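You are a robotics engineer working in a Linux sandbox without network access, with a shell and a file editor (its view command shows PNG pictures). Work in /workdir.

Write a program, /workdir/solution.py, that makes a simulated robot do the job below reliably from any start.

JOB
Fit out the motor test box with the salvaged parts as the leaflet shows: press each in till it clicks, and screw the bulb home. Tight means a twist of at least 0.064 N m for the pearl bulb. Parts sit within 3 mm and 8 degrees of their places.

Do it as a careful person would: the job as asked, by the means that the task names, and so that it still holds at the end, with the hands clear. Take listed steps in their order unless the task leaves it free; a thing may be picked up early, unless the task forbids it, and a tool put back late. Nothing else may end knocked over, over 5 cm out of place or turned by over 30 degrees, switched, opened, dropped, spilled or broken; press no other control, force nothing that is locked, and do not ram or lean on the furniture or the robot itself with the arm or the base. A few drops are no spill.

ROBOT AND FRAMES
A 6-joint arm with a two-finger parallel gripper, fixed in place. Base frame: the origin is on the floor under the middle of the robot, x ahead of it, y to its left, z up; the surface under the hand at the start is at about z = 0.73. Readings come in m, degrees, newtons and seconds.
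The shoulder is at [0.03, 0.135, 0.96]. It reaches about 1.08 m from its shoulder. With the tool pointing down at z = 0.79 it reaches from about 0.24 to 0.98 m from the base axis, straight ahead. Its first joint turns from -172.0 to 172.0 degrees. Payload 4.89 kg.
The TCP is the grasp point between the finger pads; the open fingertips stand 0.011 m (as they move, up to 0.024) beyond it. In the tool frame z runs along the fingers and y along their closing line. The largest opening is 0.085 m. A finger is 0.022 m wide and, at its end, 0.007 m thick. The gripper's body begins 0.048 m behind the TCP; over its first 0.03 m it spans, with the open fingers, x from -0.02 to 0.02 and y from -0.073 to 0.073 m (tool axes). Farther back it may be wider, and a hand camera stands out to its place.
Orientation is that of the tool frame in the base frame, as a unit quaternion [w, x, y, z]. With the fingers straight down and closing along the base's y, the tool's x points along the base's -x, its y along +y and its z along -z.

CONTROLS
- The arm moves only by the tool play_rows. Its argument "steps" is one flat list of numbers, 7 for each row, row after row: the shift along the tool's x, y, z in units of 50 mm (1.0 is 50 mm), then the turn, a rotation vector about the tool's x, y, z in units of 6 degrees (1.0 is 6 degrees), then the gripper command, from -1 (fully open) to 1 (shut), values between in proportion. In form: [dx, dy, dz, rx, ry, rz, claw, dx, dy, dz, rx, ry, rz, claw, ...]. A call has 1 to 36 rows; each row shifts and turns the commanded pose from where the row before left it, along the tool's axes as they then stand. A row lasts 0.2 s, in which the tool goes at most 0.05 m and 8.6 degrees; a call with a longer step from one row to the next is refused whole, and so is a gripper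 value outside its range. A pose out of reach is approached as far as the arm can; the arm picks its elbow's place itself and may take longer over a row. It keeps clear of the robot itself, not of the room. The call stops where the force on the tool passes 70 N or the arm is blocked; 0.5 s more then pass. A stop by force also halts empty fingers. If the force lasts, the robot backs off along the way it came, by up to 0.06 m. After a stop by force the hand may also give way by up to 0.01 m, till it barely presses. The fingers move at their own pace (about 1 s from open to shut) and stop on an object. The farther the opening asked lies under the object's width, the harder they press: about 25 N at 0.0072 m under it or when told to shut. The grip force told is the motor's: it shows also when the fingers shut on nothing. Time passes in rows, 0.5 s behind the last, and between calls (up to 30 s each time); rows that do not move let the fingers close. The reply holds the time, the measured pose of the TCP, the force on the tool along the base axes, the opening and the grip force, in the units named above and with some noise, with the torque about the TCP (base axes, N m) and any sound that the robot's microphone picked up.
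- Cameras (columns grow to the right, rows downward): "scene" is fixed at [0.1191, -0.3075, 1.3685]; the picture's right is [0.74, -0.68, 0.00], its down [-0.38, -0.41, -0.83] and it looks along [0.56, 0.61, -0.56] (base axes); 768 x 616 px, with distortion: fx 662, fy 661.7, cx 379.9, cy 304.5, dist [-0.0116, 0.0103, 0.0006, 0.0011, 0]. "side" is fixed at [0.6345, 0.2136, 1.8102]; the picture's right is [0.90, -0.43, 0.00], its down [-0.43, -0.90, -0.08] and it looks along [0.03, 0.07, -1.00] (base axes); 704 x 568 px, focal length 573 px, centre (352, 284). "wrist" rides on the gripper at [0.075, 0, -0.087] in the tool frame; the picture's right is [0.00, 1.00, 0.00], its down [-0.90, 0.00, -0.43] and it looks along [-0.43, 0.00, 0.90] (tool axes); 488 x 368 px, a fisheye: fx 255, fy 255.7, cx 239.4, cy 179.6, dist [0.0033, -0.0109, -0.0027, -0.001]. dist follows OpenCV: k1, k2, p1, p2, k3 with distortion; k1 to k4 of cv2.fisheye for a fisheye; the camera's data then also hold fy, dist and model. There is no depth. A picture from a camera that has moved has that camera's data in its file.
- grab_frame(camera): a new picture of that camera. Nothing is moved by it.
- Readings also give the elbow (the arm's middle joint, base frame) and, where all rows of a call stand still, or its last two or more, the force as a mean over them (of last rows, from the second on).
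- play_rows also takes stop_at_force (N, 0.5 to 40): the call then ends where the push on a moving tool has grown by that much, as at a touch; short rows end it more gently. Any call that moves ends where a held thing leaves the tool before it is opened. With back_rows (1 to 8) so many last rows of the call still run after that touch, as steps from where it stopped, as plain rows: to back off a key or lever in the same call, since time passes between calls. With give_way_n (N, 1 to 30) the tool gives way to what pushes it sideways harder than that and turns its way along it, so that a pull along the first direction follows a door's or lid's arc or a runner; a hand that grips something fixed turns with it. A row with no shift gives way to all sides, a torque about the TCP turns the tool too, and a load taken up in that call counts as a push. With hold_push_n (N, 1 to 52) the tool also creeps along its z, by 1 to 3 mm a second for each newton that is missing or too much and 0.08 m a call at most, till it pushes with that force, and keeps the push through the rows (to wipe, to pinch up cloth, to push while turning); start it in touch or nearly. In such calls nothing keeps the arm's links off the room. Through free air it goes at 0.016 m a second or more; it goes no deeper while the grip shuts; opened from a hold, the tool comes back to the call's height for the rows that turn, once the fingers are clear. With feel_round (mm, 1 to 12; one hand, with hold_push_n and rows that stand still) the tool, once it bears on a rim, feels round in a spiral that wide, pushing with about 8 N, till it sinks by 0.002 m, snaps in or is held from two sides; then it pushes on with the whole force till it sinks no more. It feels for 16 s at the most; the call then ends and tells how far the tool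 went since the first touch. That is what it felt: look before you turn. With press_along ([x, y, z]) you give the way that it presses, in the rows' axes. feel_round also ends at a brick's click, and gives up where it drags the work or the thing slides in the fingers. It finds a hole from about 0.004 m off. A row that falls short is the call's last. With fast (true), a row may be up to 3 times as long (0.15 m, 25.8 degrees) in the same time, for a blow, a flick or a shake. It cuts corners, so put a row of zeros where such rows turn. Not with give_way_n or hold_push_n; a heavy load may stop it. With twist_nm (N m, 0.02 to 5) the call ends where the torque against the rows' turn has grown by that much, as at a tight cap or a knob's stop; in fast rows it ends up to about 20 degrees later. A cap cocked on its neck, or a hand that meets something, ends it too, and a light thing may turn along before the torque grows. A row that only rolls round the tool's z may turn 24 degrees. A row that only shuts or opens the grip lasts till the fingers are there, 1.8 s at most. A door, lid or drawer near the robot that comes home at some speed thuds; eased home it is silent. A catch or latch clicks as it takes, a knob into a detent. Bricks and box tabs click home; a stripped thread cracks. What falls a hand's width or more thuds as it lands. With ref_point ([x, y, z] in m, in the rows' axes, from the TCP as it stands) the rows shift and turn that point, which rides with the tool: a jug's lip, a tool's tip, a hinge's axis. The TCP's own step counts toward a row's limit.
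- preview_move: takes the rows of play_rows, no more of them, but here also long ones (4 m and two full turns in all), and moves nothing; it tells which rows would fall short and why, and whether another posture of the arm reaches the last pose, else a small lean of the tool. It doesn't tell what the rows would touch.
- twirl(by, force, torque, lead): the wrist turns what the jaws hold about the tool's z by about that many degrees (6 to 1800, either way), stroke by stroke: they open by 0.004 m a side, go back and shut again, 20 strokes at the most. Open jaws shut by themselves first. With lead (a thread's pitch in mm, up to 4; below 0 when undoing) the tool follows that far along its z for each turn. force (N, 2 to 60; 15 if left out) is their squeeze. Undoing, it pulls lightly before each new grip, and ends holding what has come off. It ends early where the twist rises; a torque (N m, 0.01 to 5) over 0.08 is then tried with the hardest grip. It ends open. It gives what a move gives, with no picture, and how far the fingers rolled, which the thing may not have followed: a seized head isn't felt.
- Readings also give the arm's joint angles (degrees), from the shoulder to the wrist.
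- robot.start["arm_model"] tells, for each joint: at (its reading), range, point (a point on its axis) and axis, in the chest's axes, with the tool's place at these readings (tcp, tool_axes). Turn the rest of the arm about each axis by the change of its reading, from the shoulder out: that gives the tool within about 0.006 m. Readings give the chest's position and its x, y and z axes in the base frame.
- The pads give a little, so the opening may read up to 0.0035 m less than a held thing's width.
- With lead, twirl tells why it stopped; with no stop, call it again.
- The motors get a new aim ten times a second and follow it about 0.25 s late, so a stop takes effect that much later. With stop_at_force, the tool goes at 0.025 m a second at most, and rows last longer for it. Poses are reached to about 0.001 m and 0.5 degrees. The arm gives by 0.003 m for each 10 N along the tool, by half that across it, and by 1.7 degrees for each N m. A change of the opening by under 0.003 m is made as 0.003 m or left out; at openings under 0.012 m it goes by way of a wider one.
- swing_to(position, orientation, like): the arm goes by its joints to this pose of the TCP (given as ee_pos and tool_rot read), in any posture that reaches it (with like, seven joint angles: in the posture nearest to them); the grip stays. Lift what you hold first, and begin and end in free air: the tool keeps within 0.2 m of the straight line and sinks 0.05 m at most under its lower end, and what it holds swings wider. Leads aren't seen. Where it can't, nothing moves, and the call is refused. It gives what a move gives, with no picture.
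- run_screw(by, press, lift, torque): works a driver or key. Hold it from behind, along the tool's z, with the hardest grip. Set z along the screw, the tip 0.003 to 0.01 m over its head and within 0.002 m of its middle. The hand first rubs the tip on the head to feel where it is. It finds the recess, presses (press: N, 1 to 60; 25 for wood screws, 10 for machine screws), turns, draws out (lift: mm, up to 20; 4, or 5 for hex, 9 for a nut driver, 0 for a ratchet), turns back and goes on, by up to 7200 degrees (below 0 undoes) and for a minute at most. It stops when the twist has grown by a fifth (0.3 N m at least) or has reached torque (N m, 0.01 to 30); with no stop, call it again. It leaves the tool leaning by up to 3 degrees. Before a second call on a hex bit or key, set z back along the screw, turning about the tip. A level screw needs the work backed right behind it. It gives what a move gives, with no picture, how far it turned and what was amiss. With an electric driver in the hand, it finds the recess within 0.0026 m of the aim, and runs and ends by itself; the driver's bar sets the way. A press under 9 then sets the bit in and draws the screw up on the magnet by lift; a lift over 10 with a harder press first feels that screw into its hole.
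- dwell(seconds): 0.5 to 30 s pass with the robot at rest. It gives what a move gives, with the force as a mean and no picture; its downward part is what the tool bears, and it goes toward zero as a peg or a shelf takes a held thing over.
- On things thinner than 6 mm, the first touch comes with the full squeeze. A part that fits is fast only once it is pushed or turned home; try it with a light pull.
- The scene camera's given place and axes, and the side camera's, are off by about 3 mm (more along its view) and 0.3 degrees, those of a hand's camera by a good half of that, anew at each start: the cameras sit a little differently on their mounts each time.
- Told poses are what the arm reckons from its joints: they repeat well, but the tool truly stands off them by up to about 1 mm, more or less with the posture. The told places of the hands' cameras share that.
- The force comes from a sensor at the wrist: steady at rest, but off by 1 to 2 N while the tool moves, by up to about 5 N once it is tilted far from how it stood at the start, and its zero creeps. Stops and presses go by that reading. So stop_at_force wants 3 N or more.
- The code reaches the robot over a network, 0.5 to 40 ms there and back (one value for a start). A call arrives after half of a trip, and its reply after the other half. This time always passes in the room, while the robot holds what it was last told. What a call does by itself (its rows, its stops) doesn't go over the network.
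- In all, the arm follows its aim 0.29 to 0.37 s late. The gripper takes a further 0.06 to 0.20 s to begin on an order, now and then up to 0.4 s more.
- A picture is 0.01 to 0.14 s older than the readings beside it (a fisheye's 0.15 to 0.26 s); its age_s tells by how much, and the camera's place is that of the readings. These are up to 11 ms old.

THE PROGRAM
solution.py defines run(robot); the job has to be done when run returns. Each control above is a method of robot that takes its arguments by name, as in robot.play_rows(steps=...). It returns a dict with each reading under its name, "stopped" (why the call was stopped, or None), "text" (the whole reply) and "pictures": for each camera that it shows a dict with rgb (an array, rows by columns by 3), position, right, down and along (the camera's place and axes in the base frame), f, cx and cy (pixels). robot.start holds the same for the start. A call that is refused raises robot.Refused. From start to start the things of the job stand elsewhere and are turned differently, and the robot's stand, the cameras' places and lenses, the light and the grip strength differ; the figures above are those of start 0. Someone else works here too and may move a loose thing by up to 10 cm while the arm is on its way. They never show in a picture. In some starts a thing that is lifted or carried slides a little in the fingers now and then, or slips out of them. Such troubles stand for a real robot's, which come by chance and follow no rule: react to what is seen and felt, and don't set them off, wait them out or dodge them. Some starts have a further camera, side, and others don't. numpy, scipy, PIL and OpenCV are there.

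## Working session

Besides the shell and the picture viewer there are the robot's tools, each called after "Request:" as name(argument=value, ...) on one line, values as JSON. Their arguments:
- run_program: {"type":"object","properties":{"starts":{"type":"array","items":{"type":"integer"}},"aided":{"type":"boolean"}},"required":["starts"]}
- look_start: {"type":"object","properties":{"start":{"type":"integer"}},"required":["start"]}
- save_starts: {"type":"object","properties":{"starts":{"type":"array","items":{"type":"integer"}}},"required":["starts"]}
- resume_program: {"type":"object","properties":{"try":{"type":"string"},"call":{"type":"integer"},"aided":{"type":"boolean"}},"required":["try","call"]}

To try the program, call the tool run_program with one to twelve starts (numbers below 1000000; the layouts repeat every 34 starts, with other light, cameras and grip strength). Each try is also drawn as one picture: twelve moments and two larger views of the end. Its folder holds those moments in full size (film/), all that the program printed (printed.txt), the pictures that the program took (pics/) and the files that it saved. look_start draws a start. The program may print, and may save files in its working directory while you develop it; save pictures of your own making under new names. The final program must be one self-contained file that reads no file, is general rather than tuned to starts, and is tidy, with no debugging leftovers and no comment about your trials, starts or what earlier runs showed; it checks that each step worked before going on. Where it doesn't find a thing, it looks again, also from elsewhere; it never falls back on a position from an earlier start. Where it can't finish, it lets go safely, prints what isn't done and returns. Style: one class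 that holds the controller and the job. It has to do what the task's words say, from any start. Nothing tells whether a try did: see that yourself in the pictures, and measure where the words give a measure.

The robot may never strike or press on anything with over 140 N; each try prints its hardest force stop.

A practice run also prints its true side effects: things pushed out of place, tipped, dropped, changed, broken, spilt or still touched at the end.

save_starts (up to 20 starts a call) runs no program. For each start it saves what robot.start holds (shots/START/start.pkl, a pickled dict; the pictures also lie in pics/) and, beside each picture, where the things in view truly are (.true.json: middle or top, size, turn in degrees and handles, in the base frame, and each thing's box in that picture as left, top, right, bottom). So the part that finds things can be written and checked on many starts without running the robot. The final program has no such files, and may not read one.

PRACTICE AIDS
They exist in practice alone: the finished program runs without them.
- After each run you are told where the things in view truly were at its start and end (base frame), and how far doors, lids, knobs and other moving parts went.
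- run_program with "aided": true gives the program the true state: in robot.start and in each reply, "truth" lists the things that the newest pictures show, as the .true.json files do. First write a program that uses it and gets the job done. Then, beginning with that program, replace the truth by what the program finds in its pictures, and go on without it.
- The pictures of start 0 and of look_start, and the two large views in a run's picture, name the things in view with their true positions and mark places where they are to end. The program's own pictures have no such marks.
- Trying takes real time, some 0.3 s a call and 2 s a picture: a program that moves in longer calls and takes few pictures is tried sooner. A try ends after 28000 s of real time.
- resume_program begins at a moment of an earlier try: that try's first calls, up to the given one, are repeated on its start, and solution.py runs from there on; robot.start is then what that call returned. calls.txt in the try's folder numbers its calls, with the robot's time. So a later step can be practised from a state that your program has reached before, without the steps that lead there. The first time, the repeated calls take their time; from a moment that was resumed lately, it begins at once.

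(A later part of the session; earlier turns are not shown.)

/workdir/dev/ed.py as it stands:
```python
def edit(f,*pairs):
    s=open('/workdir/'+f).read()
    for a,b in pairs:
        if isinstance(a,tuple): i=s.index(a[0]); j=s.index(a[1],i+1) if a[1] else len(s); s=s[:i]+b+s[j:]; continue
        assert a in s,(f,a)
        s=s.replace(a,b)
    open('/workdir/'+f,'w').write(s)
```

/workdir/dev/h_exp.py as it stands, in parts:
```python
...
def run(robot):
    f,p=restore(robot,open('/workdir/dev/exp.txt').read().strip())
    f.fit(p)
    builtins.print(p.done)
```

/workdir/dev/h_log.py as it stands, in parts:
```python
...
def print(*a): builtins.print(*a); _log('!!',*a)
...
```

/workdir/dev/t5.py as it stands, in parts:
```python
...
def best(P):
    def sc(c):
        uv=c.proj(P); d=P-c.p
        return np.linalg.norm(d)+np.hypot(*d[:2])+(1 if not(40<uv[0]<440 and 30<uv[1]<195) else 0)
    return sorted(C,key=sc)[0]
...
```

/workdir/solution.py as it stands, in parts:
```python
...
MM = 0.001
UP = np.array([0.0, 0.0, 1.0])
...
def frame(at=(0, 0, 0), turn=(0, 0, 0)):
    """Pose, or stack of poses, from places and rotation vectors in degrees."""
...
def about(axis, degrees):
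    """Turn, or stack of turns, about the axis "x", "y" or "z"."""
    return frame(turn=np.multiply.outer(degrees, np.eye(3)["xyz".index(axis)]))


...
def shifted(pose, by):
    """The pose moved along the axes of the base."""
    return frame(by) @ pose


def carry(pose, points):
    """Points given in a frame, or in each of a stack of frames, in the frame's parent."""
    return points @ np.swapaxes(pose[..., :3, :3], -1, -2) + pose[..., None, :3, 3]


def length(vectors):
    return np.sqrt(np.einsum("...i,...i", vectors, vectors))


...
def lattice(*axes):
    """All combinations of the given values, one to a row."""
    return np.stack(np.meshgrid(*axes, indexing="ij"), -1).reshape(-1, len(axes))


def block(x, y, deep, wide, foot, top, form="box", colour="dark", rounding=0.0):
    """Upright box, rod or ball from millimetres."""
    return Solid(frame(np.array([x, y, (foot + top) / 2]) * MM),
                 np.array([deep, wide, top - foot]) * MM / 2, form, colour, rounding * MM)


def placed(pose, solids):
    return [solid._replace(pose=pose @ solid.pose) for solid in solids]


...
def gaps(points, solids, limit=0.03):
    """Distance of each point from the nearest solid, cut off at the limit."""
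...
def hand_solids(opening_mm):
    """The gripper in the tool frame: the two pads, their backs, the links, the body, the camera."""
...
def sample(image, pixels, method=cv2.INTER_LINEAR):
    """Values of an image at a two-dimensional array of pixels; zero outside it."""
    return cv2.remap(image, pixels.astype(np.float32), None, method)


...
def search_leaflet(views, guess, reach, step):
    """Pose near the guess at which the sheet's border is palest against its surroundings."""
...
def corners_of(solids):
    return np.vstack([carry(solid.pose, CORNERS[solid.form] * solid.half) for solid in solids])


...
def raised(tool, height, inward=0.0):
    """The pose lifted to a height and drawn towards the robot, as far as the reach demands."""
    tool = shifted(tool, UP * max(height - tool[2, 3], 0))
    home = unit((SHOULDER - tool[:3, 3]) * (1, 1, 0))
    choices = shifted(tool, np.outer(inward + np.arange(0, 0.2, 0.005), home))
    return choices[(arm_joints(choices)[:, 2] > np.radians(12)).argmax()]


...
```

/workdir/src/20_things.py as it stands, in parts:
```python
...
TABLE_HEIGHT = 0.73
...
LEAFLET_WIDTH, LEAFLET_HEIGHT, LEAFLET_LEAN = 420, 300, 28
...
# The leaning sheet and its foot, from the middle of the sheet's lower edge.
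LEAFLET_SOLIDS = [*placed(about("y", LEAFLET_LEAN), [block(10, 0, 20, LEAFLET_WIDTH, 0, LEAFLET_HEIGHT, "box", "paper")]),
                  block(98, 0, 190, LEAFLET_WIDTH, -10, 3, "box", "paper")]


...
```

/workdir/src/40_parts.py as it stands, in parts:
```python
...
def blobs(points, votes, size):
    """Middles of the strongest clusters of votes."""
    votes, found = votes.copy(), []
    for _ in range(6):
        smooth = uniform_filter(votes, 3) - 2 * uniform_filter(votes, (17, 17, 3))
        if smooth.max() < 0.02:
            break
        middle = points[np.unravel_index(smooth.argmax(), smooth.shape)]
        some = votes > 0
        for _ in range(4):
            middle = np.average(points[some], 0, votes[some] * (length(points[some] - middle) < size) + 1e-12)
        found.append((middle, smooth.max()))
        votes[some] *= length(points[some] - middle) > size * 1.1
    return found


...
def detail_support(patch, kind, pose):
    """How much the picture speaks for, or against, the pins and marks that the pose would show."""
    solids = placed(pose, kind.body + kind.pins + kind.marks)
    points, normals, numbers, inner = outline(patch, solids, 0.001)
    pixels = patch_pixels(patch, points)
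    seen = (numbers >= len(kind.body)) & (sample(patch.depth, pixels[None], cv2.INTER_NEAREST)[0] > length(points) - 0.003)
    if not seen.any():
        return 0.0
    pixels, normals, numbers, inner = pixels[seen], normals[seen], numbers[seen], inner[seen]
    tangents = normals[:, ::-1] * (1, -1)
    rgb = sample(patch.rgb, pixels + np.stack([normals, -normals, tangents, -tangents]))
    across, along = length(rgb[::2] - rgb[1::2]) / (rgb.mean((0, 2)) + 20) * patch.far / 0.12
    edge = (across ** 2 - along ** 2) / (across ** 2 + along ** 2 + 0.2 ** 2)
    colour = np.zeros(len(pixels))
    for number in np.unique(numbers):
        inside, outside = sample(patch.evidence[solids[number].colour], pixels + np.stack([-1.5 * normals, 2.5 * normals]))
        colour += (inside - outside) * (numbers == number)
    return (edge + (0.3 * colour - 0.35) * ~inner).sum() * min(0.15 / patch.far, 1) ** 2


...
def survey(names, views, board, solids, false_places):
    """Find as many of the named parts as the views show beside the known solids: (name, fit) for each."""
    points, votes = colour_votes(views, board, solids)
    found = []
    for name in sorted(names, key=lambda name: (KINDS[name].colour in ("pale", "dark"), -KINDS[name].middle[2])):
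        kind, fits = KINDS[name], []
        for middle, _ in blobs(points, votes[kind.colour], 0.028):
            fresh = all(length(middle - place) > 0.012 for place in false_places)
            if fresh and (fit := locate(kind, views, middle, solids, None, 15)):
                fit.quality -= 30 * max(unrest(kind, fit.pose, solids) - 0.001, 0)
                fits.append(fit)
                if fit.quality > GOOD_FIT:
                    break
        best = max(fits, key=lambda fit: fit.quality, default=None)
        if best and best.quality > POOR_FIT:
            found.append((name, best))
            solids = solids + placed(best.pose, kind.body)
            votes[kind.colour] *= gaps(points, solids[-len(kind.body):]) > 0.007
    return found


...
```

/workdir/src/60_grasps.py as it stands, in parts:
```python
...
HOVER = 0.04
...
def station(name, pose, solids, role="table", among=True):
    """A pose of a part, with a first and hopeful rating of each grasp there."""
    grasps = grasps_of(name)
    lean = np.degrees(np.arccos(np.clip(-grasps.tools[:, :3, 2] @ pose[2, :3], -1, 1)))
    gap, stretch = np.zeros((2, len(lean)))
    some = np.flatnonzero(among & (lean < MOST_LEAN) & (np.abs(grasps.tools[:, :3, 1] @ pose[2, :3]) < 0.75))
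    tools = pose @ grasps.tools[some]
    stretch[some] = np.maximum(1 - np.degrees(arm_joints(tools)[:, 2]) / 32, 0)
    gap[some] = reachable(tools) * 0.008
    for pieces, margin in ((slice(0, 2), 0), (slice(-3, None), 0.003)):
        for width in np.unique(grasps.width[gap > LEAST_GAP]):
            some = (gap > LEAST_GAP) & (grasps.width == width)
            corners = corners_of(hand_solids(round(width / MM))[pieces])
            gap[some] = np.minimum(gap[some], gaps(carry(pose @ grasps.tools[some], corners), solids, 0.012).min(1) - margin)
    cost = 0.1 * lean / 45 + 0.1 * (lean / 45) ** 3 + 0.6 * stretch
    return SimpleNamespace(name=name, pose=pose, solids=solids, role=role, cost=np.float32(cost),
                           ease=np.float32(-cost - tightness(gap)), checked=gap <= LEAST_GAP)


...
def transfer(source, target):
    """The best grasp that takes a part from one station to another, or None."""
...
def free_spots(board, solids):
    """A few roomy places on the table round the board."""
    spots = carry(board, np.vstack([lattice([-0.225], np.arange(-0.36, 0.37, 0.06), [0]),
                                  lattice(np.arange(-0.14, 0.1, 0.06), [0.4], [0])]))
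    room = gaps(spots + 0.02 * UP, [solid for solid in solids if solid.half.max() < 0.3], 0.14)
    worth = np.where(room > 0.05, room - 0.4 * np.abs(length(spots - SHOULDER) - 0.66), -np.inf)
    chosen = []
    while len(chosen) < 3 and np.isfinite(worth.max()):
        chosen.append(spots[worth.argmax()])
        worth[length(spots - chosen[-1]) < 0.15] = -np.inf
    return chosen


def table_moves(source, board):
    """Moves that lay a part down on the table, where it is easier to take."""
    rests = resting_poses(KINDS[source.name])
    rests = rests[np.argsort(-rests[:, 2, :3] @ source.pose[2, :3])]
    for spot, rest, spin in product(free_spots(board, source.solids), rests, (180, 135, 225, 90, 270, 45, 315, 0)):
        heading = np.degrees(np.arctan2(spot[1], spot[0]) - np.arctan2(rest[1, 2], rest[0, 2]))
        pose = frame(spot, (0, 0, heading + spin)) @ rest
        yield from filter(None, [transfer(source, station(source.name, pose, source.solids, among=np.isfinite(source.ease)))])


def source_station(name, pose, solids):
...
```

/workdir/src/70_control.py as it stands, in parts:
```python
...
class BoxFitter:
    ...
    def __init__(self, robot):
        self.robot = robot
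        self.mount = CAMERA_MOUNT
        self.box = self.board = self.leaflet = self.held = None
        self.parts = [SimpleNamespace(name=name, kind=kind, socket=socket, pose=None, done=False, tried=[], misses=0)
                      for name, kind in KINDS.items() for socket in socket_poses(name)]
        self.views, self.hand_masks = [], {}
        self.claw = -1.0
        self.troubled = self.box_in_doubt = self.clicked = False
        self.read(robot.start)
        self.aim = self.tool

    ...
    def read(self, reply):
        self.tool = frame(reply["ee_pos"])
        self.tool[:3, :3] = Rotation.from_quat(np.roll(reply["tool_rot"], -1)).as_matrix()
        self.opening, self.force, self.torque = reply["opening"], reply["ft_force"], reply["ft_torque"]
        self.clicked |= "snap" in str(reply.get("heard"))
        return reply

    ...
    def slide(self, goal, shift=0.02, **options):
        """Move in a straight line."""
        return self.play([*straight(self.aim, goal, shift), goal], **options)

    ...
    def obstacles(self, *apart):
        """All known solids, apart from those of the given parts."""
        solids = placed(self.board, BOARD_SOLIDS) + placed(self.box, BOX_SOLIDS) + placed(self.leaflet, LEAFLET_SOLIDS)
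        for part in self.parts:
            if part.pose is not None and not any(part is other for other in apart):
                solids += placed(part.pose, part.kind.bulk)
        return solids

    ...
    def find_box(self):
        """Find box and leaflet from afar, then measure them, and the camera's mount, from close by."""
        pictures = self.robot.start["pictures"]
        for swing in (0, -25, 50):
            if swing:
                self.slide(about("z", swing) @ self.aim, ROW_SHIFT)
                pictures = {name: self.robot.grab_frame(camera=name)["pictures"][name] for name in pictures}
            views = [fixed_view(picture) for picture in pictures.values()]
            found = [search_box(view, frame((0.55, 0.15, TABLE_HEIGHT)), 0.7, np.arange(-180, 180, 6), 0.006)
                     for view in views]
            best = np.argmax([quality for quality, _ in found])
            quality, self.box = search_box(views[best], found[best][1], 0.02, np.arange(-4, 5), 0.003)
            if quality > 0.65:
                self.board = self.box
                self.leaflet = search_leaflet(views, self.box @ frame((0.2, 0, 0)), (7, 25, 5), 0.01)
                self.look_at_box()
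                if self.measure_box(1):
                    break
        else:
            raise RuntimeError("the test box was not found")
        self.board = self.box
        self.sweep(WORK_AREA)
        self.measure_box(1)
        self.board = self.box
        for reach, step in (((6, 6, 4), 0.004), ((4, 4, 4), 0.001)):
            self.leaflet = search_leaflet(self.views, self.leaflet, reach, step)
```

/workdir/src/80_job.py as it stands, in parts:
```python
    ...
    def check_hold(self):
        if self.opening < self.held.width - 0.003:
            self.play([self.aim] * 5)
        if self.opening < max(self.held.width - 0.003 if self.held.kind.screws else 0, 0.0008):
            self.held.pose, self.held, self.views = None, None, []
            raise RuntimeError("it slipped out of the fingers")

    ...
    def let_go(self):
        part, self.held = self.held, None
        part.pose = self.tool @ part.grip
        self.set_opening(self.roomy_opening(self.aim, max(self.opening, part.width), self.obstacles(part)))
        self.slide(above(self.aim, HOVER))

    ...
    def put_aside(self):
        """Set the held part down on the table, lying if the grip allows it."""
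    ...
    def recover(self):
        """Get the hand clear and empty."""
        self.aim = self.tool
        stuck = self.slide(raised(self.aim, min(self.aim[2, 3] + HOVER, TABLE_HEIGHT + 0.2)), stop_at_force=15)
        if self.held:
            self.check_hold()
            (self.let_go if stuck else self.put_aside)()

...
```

```bash
cd /workdir && cat src/80_job.py
```

```text
    def spot_missing(self, least_quality, false_places=()):
        """Search the views for the parts whose places are not known."""
        missing = [part for part in self.parts if part.pose is None]
        for name, fit in survey([part.name for part in missing], self.views, self.board, self.obstacles(), false_places):
            if fit.quality > least_quality:
                next(part for part in missing if part.name == name and part.pose is None).pose = fit.pose

    def measure(self, part):
        """Look at a part from several sides and fit its pose; None if it is not near its last place."""
        kind, solids, pose, fit = part.kind, self.obstacles(part), part.pose, None
        self.views = []
        for count in range(1, 7):
            if fit and fit.quality > GOOD_FIT:
                self.look_at(carry(pose, kind.telltales), solids + placed(pose, kind.body))
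            else:
                self.look_at(middle_of(kind, pose) + lattice((-0.01, 0.01), (-0.01, 0.01), [0]), solids)
            if count < 3 or len(self.views) < 2:
                continue
            fit = locate(kind, self.views, middle_of(kind, pose), solids, pose, 40)
            if not fit or fit.quality < POOR_FIT:
                return None
            for stand in self.board @ holder_poses(part.name):
                if kind.round and length(fit.pose[:3, 3] - stand[:3, 3]) < 0.003 and tilt_of(fit.pose) < 4:
                    fit.pose, fit.lead = shifted(stand, fit.pose[:3, 3] - stand[:3, 3]), np.inf
            pose = fit.pose
            if fit.quality > SURE_FIT and (fit.lead > SURE_LEAD or self.in_socket(part, pose)):
                break
        return fit if fit and fit.quality > GOOD_FIT else None

    def neighbours(self, part, pose, reach):
        """The other parts that are thought to lie within reach of a part in this pose, nearest first."""
        def apart(other):
            return length(middle_of(other.kind, other.pose) - middle_of(part.kind, pose))

        others = [other for other in self.parts if other is not part and other.pose is not None]
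        return sorted((other for other in others if apart(other) < reach), key=apart)

    def inspect(self, part):
        """Find out how a part lies now, searching for it if it has gone; tells whether its turn is certain."""
        self.shape_hand(FULL_OPENING)
        false_places = []
        for _ in range(4):
            if part.pose is None and self.views:
                self.spot_missing(GOOD_FIT)
            if part.pose is None:
                self.look_at_box()
                self.sweep(WORK_AREA)
                self.spot_missing(GOOD_FIT, false_places)
            if part.pose is None:
                self.sweep(OUTSKIRTS)
                self.spot_missing(POOR_FIT, false_places)
            if part.pose is None:
                break
            fit = self.measure(part)
            doubles = self.neighbours(part, fit.pose, 0.011) if fit else []
            if fit and not any(other.done for other in doubles):
                for other in doubles:
                    other.pose = None
                part.pose = fit.pose
                return fit.lead > SURE_LEAD
            false_places.append(middle_of(part.kind, part.pose))
            part.pose = None
        self.views = []
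        raise LookupError("it was not found")

    def lies_there(self, part):
        """Check with one picture that a part is where it is thought to be."""
        fit = glance(part.kind, self.look(), part.pose, self.obstacles(part))
        return fit.quality > POOR_FIT and fit.shift < 0.003

    def in_socket(self, part, pose):
        """Whether a part in this pose stands in its socket, home or not."""
        offset = inverse(self.box @ part.socket) @ pose
        return length(offset[:2, 3]) < 0.006 and -0.009 < offset[2, 3] < 0.009 and tilt_of(offset) < 15

    # ------------------------------------------------------------ handling

    def roomy_opening(self, tool, width, solids):
        """The widest opening, up to a comfortable one, with which the fingers pass in and out at a pose."""
        openings = np.minimum(width + FINGER_PLAY + np.array([0.014, 0.01, 0.006, 0.003, 0]), FULL_OPENING)
        way = np.array([above(tool, height) for height in (0, 0.01, 0.02, HOVER)])
        room = np.array([clearance(way, opening, solids, limit=0.003).min() for opening in openings])
        return openings[(room > room.max() - 0.0007).argmax()]

    def pick_up(self, part, move):
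        grasp = move.source.pose @ move.grasp
        part.tried += [grasp, move.target.pose @ move.grasp]
        part.misses += 1
        self.shape_hand(self.roomy_opening(grasp, move.width, self.obstacles(part)))
        self.travel(above(grasp, HOVER))
        if not self.lies_there(part):
            raise RuntimeError("it has moved")
        if not self.approach(grasp, 6):
            raise RuntimeError("the fingers met something")
        part.grip = inverse(self.tool) @ move.source.pose
        self.set_opening(move.width - LIGHT_SQUEEZE if part.kind.screws else 0)
        if abs(self.opening - move.width) > 0.003:
            self.set_opening(max(self.opening, move.width) + FINGER_PLAY)
            raise RuntimeError("the fingers did not get hold of it")
        self.held, part.width = part, self.opening
        self.lift()
        part.misses = 0

    def lift(self):
        """Lift the held part; if it is caught by a pin, twist it free round that pin."""
        start, solids = self.aim, self.obstacles(self.held)
        pins = carry(start @ self.held.grip, np.vstack([skin(solid, 0.002) for solid in self.held.kind.pins]))
        caught = pins[gaps(pins, solids).argmin()]
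        away = 0.002 * unit((pins.mean(0) - caught) * (1, 1, 0))
        twisted = frame(caught + away) @ about("z", [-20, 20]) @ shifted(start, -caught)
        for pose in (*twisted[clearance(twisted, self.opening, solids) > -0.002], start):
            if not self.slide(shifted(self.aim, HOVER * UP), stop_at_force=15):
                return
            self.check_hold()
            self.box_in_doubt = True
            self.slide(start)
            self.slide(pose, stop_at_force=15)
        self.let_go()
        raise RuntimeError("it did not come up freely")

    def check_hold(self):
        if self.opening < self.held.width - 0.003:
            self.play([self.aim] * 5)
        if self.opening < max(self.held.width - 0.003 if self.held.kind.screws else 0, 0.0008):
            self.held.pose, self.held, self.views = None, None, []
            raise RuntimeError("it slipped out of the fingers")

    def check_grip(self, least_slide):
        """Look how the held part sits between the fingers, and take a slide into account; returns the way it slid."""
        self.check_hold()
        part, view = self.held, self.look()
        fit = glance_in_hand(part.kind, view, self.tool @ part.grip, self.opening, self.obstacles(part))
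        if fit.quality < HELD_FIT or abs(self.opening - part.width) > 0.003:
            raise RuntimeError("it has turned between the fingers")
        slid = (fit.pose - self.tool @ part.grip)[:3, 3]
        if fit.shift > least_slide:
            part.grip = inverse(self.tool) @ fit.pose
        return slid

    def tool_for(self, pose, height=0.0):
        """The tool pose that puts the held part at a height over a pose."""
        return shifted(pose, height * UP) @ inverse(self.held.grip)

    def let_go(self):
        part, self.held = self.held, None
        part.pose = self.tool @ part.grip
        self.set_opening(self.roomy_opening(self.aim, max(self.opening, part.width), self.obstacles(part)))
        self.slide(above(self.aim, HOVER))

    def lay_down(self, pose):
        self.travel(self.tool_for(pose, HOVER))
        self.slide(self.tool_for(pose, -0.001), 0.004, stop_at_force=4)
        self.check_hold()
        self.let_go()

    def put_aside(self):
        """Set the held part down on the table, lying if the grip allows it."""
        kind, solids = self.held.kind, self.obstacles(self.held)
        rests = np.vstack([resting_poses(kind, 15), [frame()]])
        poses = (frame(free_spots(self.board, solids))[:, None, None] @ about("z", np.arange(0, 360, 30))[:, None]
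                 @ rests).reshape(-1, 4, 4)
        tools = self.tool_for(poses)
        room = clearance(tools, self.opening + FINGER_PLAY, solids, limit=0.001) * 1000
        self.lay_down(poses[np.argmax(99 * reachable(tools) + room - tools[:, 2, 2] - poses[:, 2, 2])])

    def push(self, force, **options):
        """Press straight down."""
        self.play([self.aim] * 10, hold_push_n=force, press_along=(-self.aim[2, :3]).tolist(), **options)

    def twist_about(self, pose):
        """The torque on the hand about the vertical through a pose."""
        return (self.torque + np.cross(self.tool[:3, 3] - pose[:3, 3], self.force))[2]

    def depth_in(self, pose):
        """How deep the held part's pins stand in their socket."""
        offset = (self.tool @ self.held.grip)[:3, 3] - pose[:3, 3]
        if length(offset[:2]) > 0.008 or offset[2] < -0.003:
            raise RuntimeError("it has turned between the fingers")
        return PIN_LENGTH - offset[2]

    def press_onto(self, pose, force, **options):
        """Set the held part's pins on the socket and press; returns how the socket twists the part."""
        self.slide(self.tool_for(pose, PIN_LENGTH + 0.01), stop_at_force=15)
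        free = self.twist_about(pose)
        self.slide(self.tool_for(pose, PIN_LENGTH + 0.001), stop_at_force=5)
        self.check_hold()
        self.push(force, **options)
        return self.twist_about(pose) - free

    def feel_turn(self, pose):
        """Dab the held part on its socket and turn it as the lead-in twists it; tells whether its pins dropped in."""
        step = 0
        for _ in range(4):
            twist = self.press_onto(pose, FEEL_FORCE)
            if self.depth_in(pose) > ENTERED or abs(twist) < 0.035:
                break
            step = -step / 2 if step * twist < 0 else 4 * np.sign(twist)
            self.held.grip = self.held.grip @ about("z", -step)
        return self.depth_in(pose) > ENTERED

    def feel_across(self, pose, slid):
        """Dab the held part on its socket, making up for more or less of a slide; tells whether its pins dropped in."""
        across = unit(np.cross(self.aim[:3, 1], UP))
        for aside in np.copysign(MM, -slid @ across) * np.array([0, 3, -3, 5.5]):
            self.press_onto(shifted(pose, aside * across), FEEL_FORCE)
            if self.depth_in(pose) > ENTERED:
                return True
        return False

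    def plug_in(self, pose):
        """Press the held part into its socket."""
        part = self.held
        self.travel(self.tool_for(pose, HOVER))
        slid = self.check_grip(0.003)
        self.box_in_doubt, self.clicked = True, False
        for reach, by_turning in ((3, part.kind.round), (3, True), (5, False)):
            if self.feel_turn(pose) if by_turning else self.feel_across(pose, slid):
                self.push(PRESS_FORCE)
            else:
                self.press_onto(pose, PRESS_FORCE, feel_round=reach)
            stands = self.clicked or self.depth_in(pose) > STANDS_ALONE
            if not self.clicked:
                slid = self.check_grip(0.001)
            if self.clicked or (stands and self.depth_in(pose) > STANDS_ALONE):
                self.let_go()
                part.pose = pose
                part.done = self.clicked and self.lies_there(part)
                self.box_in_doubt = not part.done
                return
        raise RuntimeError("it did not go into its socket")

    def straight_over(self, part, height, opening):
        """The pose, fingers down, with the most room at a height on the axis of a part's socket."""
        tools = self.box @ part.socket @ frame(height * UP) @ about("z", np.arange(0, 360, 15)) @ DOWN
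        room = clearance(tools, opening, self.obstacles(part), limit=0.008) * reachable(tools)
        return tools[np.argmax(room / MM - np.abs(arm_joints(tools)[:, 5]))]

    def press_home(self, part):
        """Press a part that stands in its socket home with the fingertips."""
        self.shape_hand(0)
        seated = self.straight_over(part, part.kind.points[:, 2].max() + tip_reach(0), 0)
        self.travel(shifted(seated, HOVER * UP))
        self.clicked = False
        self.slide(seated, 0.004, stop_at_force=4)
        self.slide(shifted(seated, -0.01 * UP), 0.001, stop_at_force=PRESS_FORCE)
        home = self.clicked or abs(self.tool[2, 3] - seated[2, 3]) < 0.0015
        self.slide(shifted(self.aim, HOVER * UP))
        self.shape_hand(FULL_OPENING)
        part.pose = self.box @ part.socket
        part.done = home and self.lies_there(part)

    def set_bulb(self, pose):
        """Stand the held bulb in its socket."""
        self.travel(self.tool_for(pose, HOVER))
        self.check_grip(0.003)
        self.slide(self.tool_for(pose, 0.025))
        self.slide(self.tool_for(pose, -0.002), 0.004, stop_at_force=4)
        if not self.in_socket(self.held, self.tool @ self.held.grip):
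            self.push(6, feel_round=4)
        self.check_hold()
        if not self.in_socket(self.held, self.tool @ self.held.grip):
            self.box_in_doubt = True
            raise RuntimeError("it did not go into its socket")
        self.let_go()

    def tighten(self, width):
        """Turn the bulb on in small steps; tells whether the twist at the wrist has shown it to be tight."""
        free = self.torque[2]
        self.set_opening(width - LIGHT_SQUEEZE)
        for _ in range(80):
            self.play([self.aim @ about("z", 0.5)])
            if self.torque[2] - free > TIGHT_TWIST:
                return True
        return False

    def screw_home(self, part):
        """Turn the bulb that stands in its socket until it is tight."""
        globe, start = part.kind.body[0], self.box @ part.socket
        width = 2 * globe.half[0]
        self.shape_hand(width + 0.014)
        equator = (part.pose @ globe.pose)[2, 3] - start[2, 3]
        grasp = self.straight_over(part, equator - 0.008 + tip_reach(width), self.opening)
        self.travel(shifted(grasp, HOVER * UP))
        if not self.approach(grasp, 6):
            raise RuntimeError("the fingers met something")
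        self.read(self.robot.twirl(by=1440, force=15, torque=SNUG_TWIST, lead=THREAD_PITCH))
        self.aim = self.tool
        left_over = part.pose[2, 3] - start[2, 3] + THREAD_LENGTH - (grasp[2, 3] - self.tool[2, 3])
        tight = self.tighten(width)
        self.set_opening(width + 0.024)
        self.slide(shifted(self.aim, HOVER * UP))
        part.pose = shifted(start, -THREAD_LENGTH * UP)
        part.done = tight and left_over < 0.0025 and self.lies_there(part)

    # ------------------------------------------------------------ the job

    def plan(self, part, direct, without=()):
        return plan_move(part.name, part.pose, self.box @ part.socket, self.board, self.obstacles(part, *without),
                         direct, part.tried)

    def nudge(self, part):
        """Move a part that the fingers cannot get round to a roomier place, with the shut fingertips."""
        part.misses = 0
        stroke = plan_nudge(part.kind, part.pose, self.obstacles(part), part.tried)
        if stroke is None:
            raise RuntimeError("the fingers cannot get at it")
        part.tried.append(shifted(stroke.start, stroke.by))
        self.shape_hand(0)
        self.travel(shifted(stroke.start, HOVER * UP))
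        self.slide(stroke.start, 0.004, stop_at_force=3)
        pressing = {"hold_push_n": 5} if stroke.drags else {}
        self.slide(shifted(self.aim, stroke.by), 0.0015, stop_at_force=8, **pressing)
        self.slide(shifted(self.aim, HOVER * UP), 0.004)
        part.pose = shifted(part.pose, stroke.by / 2)

    def clear_way(self, part):
        """Make room for the fingers round a part: lay aside a loose part that is in their way, or else nudge it."""
        others = [other for other in self.neighbours(part, part.pose, 0.15) if not other.done][:3]
        culprits = (other for count, other in enumerate(others, 1) if self.plan(part, False, others[:count]))
        if culprit := next(culprits, None):
            self.inspect(culprit)
            if culprit.misses < 2 and (move := self.plan(culprit, False)):
                self.pick_up(culprit, move)
                self.lay_down(move.target.pose)
                return
        if part.pose is not None:
            self.nudge(part)

    def advance(self, part):
        """Take one step with a part: to a better place, into its socket, or home."""
        if self.box_in_doubt:
            self.shape_hand(FULL_OPENING)
            self.look_at_box()
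            self.measure_box(100)
            self.box_in_doubt = False
        certain = self.inspect(part)
        if self.in_socket(part, part.pose):
            (self.screw_home if part.kind.screws else self.press_home)(part)
        elif part.misses > 2:
            self.nudge(part)
        elif move := self.plan(part, certain):
            self.pick_up(part, move)
            put = self.lay_down if move.target.role == "table" else self.set_bulb if part.kind.screws else self.plug_in
            put(move.target.pose)
        else:
            self.clear_way(part)

    def recover(self):
        """Get the hand clear and empty."""
        self.aim = self.tool
        stuck = self.slide(raised(self.aim, min(self.aim[2, 3] + HOVER, TABLE_HEIGHT + 0.2)), stop_at_force=15)
        if self.held:
            self.check_hold()
            (self.let_go if stuck else self.put_aside)()

    def attempt(self, title, step, *arguments):
        """Take a step, after clearing up what the last one left; returns what went wrong, or None."""
        try:
            if self.troubled:
                self.recover()
            self.troubled = False
            step(*arguments)
        except (RuntimeError, LookupError, ValueError, cv2.error, self.robot.Refused) as trouble:
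            print(f"{title}: {trouble}")
            self.troubled = True
            return trouble
        return None

    def fit(self, part):
        """Keep at a part until it is home or patience runs out."""
        patience = 14
        while patience > 0 and not part.done:
            trouble = self.attempt(part.name, self.advance, part)
            patience -= 5 if isinstance(trouble, LookupError) else 1

    def withdraw(self):
        """Leave the hand empty and high over the table."""
        self.travel(raised(self.aim, TABLE_HEIGHT + 0.25, 0.05))

    def run(self):
        if any(self.attempt("test box", self.find_box) is None for _ in range(2)):
            self.attempt("parts", self.spot_missing, POOR_FIT)
            for part in self.parts:
                self.fit(part)
            self.attempt("arm", self.withdraw)
        left = [part.name for part in self.parts if not part.done]
        print("Not done: " + ", ".join(left) if left else "All parts are home and the bulb is tight.")


def run(robot):
    cv2.setNumThreads(1)
    BoxFitter(robot).run()
```

```bash
cd /workdir && cat dev/ed.py && grep -n "rival\|troubled" src/*.py dev/h_*.py && awk 'length>120{print FILENAME": "FNR": "length}' src/*.py && python3 -m pyflakes --version 2>&1 | head -1; python3 -m pycodestyle --version 2>&1 | head -1
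```

```text
def edit(f,*pairs):
    s=open('/workdir/'+f).read()
    for a,b in pairs:
        if isinstance(a,tuple): i=s.index(a[0]); j=s.index(a[1],i+1) if a[1] else len(s); s=s[:i]+b+s[j:]; continue
        assert a in s,(f,a)
        s=s.replace(a,b)
    open('/workdir/'+f,'w').write(s)
src/40_parts.py:394:    rivals = np.where(difference(kind, poses, best.pose) > 14, merits, merits.max() - 100)
src/40_parts.py:395:    best.lead, best.rival = merits.max() - rivals.max(), poses[rivals.argmax()]
src/70_control.py:24:        self.troubled = self.box_in_doubt = self.clicked = False
src/80_job.py:359:            if self.troubled:
src/80_job.py:361:            self.troubled = False
src/80_job.py:365:            self.troubled = True
src/20_things.py: 36: 122
src/40_parts.py: 271: 123
src/40_parts.py: 281: 123
src/60_grasps.py: 87: 125
src/60_grasps.py: 175: 126
src/80_job.py: 4: 121
python3.13: No module named pyflakes
python3.13: No module named pycodestyle
```

```bash
cd /workdir && cp -r src /workdir/src_bak_0926 && cat > /tmp/e1.py <<'EOF'
import sys; sys.path.insert(0,'/workdir/dev')
from ed import edit
edit('src/20_things.py',
('''LEAFLET_SOLIDS = [*placed(about("y", LEAFLET_LEAN), [block(10, 0, 20, LEAFLET_WIDTH, 0, LEAFLET_HEIGHT, "box", "paper")]),
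''','''LEAFLET_SOLIDS = [*placed(about("y", LEAFLET_LEAN),
                          [block(10, 0, 20, LEAFLET_WIDTH, 0, LEAFLET_HEIGHT, "box", "paper")]),
'''))
edit('src/40_parts.py',
('''    seen = (numbers >= len(kind.body)) & (sample(patch.depth, pixels[None], cv2.INTER_NEAREST)[0] > length(points) - 0.003)
''','''    open_to = sample(patch.depth, pixels[None], cv2.INTER_NEAREST)[0]
    seen = (numbers >= len(kind.body)) & (open_to > length(points) - 0.003)
'''),
('''    colour = np.zeros(len(pixels))
    for number in np.unique(numbers):
        inside, outside = sample(patch.evidence[solids[number].colour], pixels + np.stack([-1.5 * normals, 2.5 * normals]))
''','''    colour, both_sides = np.zeros(len(pixels)), pixels + np.stack([-1.5 * normals, 2.5 * normals])
    for number in np.unique(numbers):
        inside, outside = sample(patch.evidence[solids[number].colour], both_sides)
'''),
('''    best.lead, best.rival = merits.max() - rivals.max(), poses[rivals.argmax()]
''','''    best.lead = merits.max() - rivals.max()
'''),
('''        found.append((middle, smooth.max()))
''','''        found.append(middle)
'''),
('''        for middle, _ in blobs(points''','''        for middle in blobs(points'''))
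edit('src/60_grasps.py',
('''            corners = corners_of(hand_solids(round(width / MM))[pieces])
            gap[some] = np.minimum(gap[some], gaps(carry(pose @ grasps.tools[some], corners), solids, 0.012).min(1) - margin)
''','''            corners = carry(pose @ grasps.tools[some], corners_of(hand_solids(round(width / MM))[pieces]))
            gap[some] = np.minimum(gap[some], gaps(corners, solids, 0.012).min(1) - margin)
'''),
('''                                  lattice(np.arange(-0.14''','''                                    lattice(np.arange(-0.14'''),
('''        pose = frame(spot, (0, 0, heading + spin)) @ rest
        yield from filter(None, [transfer(source, station(source.name, pose, source.solids, among=np.isfinite(source.ease)))])
''','''        pose = frame(spot, (0, 0, heading + spin)) @ rest
        if move := transfer(source, station(source.name, pose, source.solids, among=np.isfinite(source.ease))):
            yield move
'''))
edit('src/70_control.py',
('''        self.claw = -1.0
        self.troubled = self.box_in_doubt = self.clicked = False
''','''        self.claw, self.troubles = -1.0, 0
        self.box_in_doubt = self.clicked = False
'''),
('''            self.leaflet = search_leaflet(self.views, self.leaflet, reach, step)
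''','''            self.leaflet = search_leaflet(self.views, self.leaflet, reach, step)

'''))
edit('src/80_job.py',
('''        for name, fit in survey([part.name for part in missing], self.views, self.board, self.obstacles(), false_places):
''','''        names = [part.name for part in missing]
        for name, fit in survey(names, self.views, self.board, self.obstacles(), false_places):
'''),
(('''    def recover(self):''','''    def fit(self, part):'''),
'''    def recover(self):
        """Get the hand clear and empty; a part that cannot be put aside is set down where it is."""
        self.aim = self.tool
        stuck = self.slide(raised(self.aim, min(self.aim[2, 3] + HOVER, TABLE_HEIGHT + 0.2)), stop_at_force=15)
        if not self.held:
            return
        self.check_hold()
        if stuck or self.troubles > 2:
            self.slide(shifted(self.aim, (TABLE_HEIGHT - self.aim[2, 3]) * UP), 0.004, stop_at_force=4)
            self.let_go()
        else:
            self.put_aside()

    def attempt(self, title, step, *arguments):
        """Take a step, after clearing up what the last one left; returns what went wrong, or None."""
        try:
            if self.troubles:
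                self.recover()
            self.troubles = 0
            step(*arguments)
        except (RuntimeError, LookupError, ValueError, cv2.error, self.robot.Refused) as trouble:
            print(f"{title}: {trouble}")
            self.troubles += 1
            return trouble
        return None

    def succeeds(self, title, step, tries):
        return any(self.attempt(title, step) is None for _ in range(tries))

'''),
('''        if any(self.attempt("test box", self.find_box) is None for _ in range(2)):
''','''        if self.succeeds("test box", self.find_box, 2):
'''),
('''            self.attempt("arm", self.withdraw)
''','''            self.succeeds("arm", self.withdraw, 4)
'''))
EOF
python3 /tmp/e1.py && python3 build.py && awk 'length>120{print FILENAME": "FNR": "length}' solution.py; cat > /tmp/unused.py <<'EOF'
import ast,re,collections
s=open('/workdir/solution.py').read()
t=ast.parse(s)
names=collections.Counter(re.findall(r'\w+',s))
for n in ast.walk(t):
    if isinstance(n,(ast.FunctionDef,ast.ClassDef)) and names[n.name]<2: print('unused',n.name)
    if isinstance(n,ast.Name) and isinstance(n.ctx,ast.Store) and names[n.id]<2: print('unused var',n.id,n.lineno)
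    if isinstance(n,ast.FunctionDef):
        loads={x.id for x in ast.walk(n) if isinstance(x,ast.Name) and isinstance(x.ctx,ast.Load)}
        for x in ast.walk(n):
            if isinstance(x,ast.Name) and isinstance(x.ctx,ast.Store) and x.id not in loads and x.id!='_': print('local unused',n.name,x.id)
        for a in n.args.args:
            if a.arg not in loads and a.arg!='self': print('arg unused',n.name,a.arg)
print([n.name for n in ast.walk(t) if isinstance(n,ast.FunctionDef) and not ast.get_docstring(n)])
EOF
python3 /tmp/unused.py; grep -n "troubled\|blobs" dev/h_*.py dev/t19.py
```

```text
1902 lines
unused __init__
['turn_of', 'angle_between', 'inverse', 'length', 'unit', 'placed', 'reachable', 'middle_of', 'blade', 'pin', 'lens_of', 'fisheye_radius', 'blur', 'grow', 'tones_of', 'rounded_points', 'tilt_of', 'apart_by', 'corners_of', 'travel_time', 'tightness', 'best_transfer', 'run', 'link', 'plane', 'changed', 'find_edges', 'misfit', '__init__', 'read', 'is_at', 'set_opening', 'look_at_box', 'pick_up', 'check_hold', 'let_go', 'lay_down', 'plan', 'succeeds', 'run', 'apart']
```

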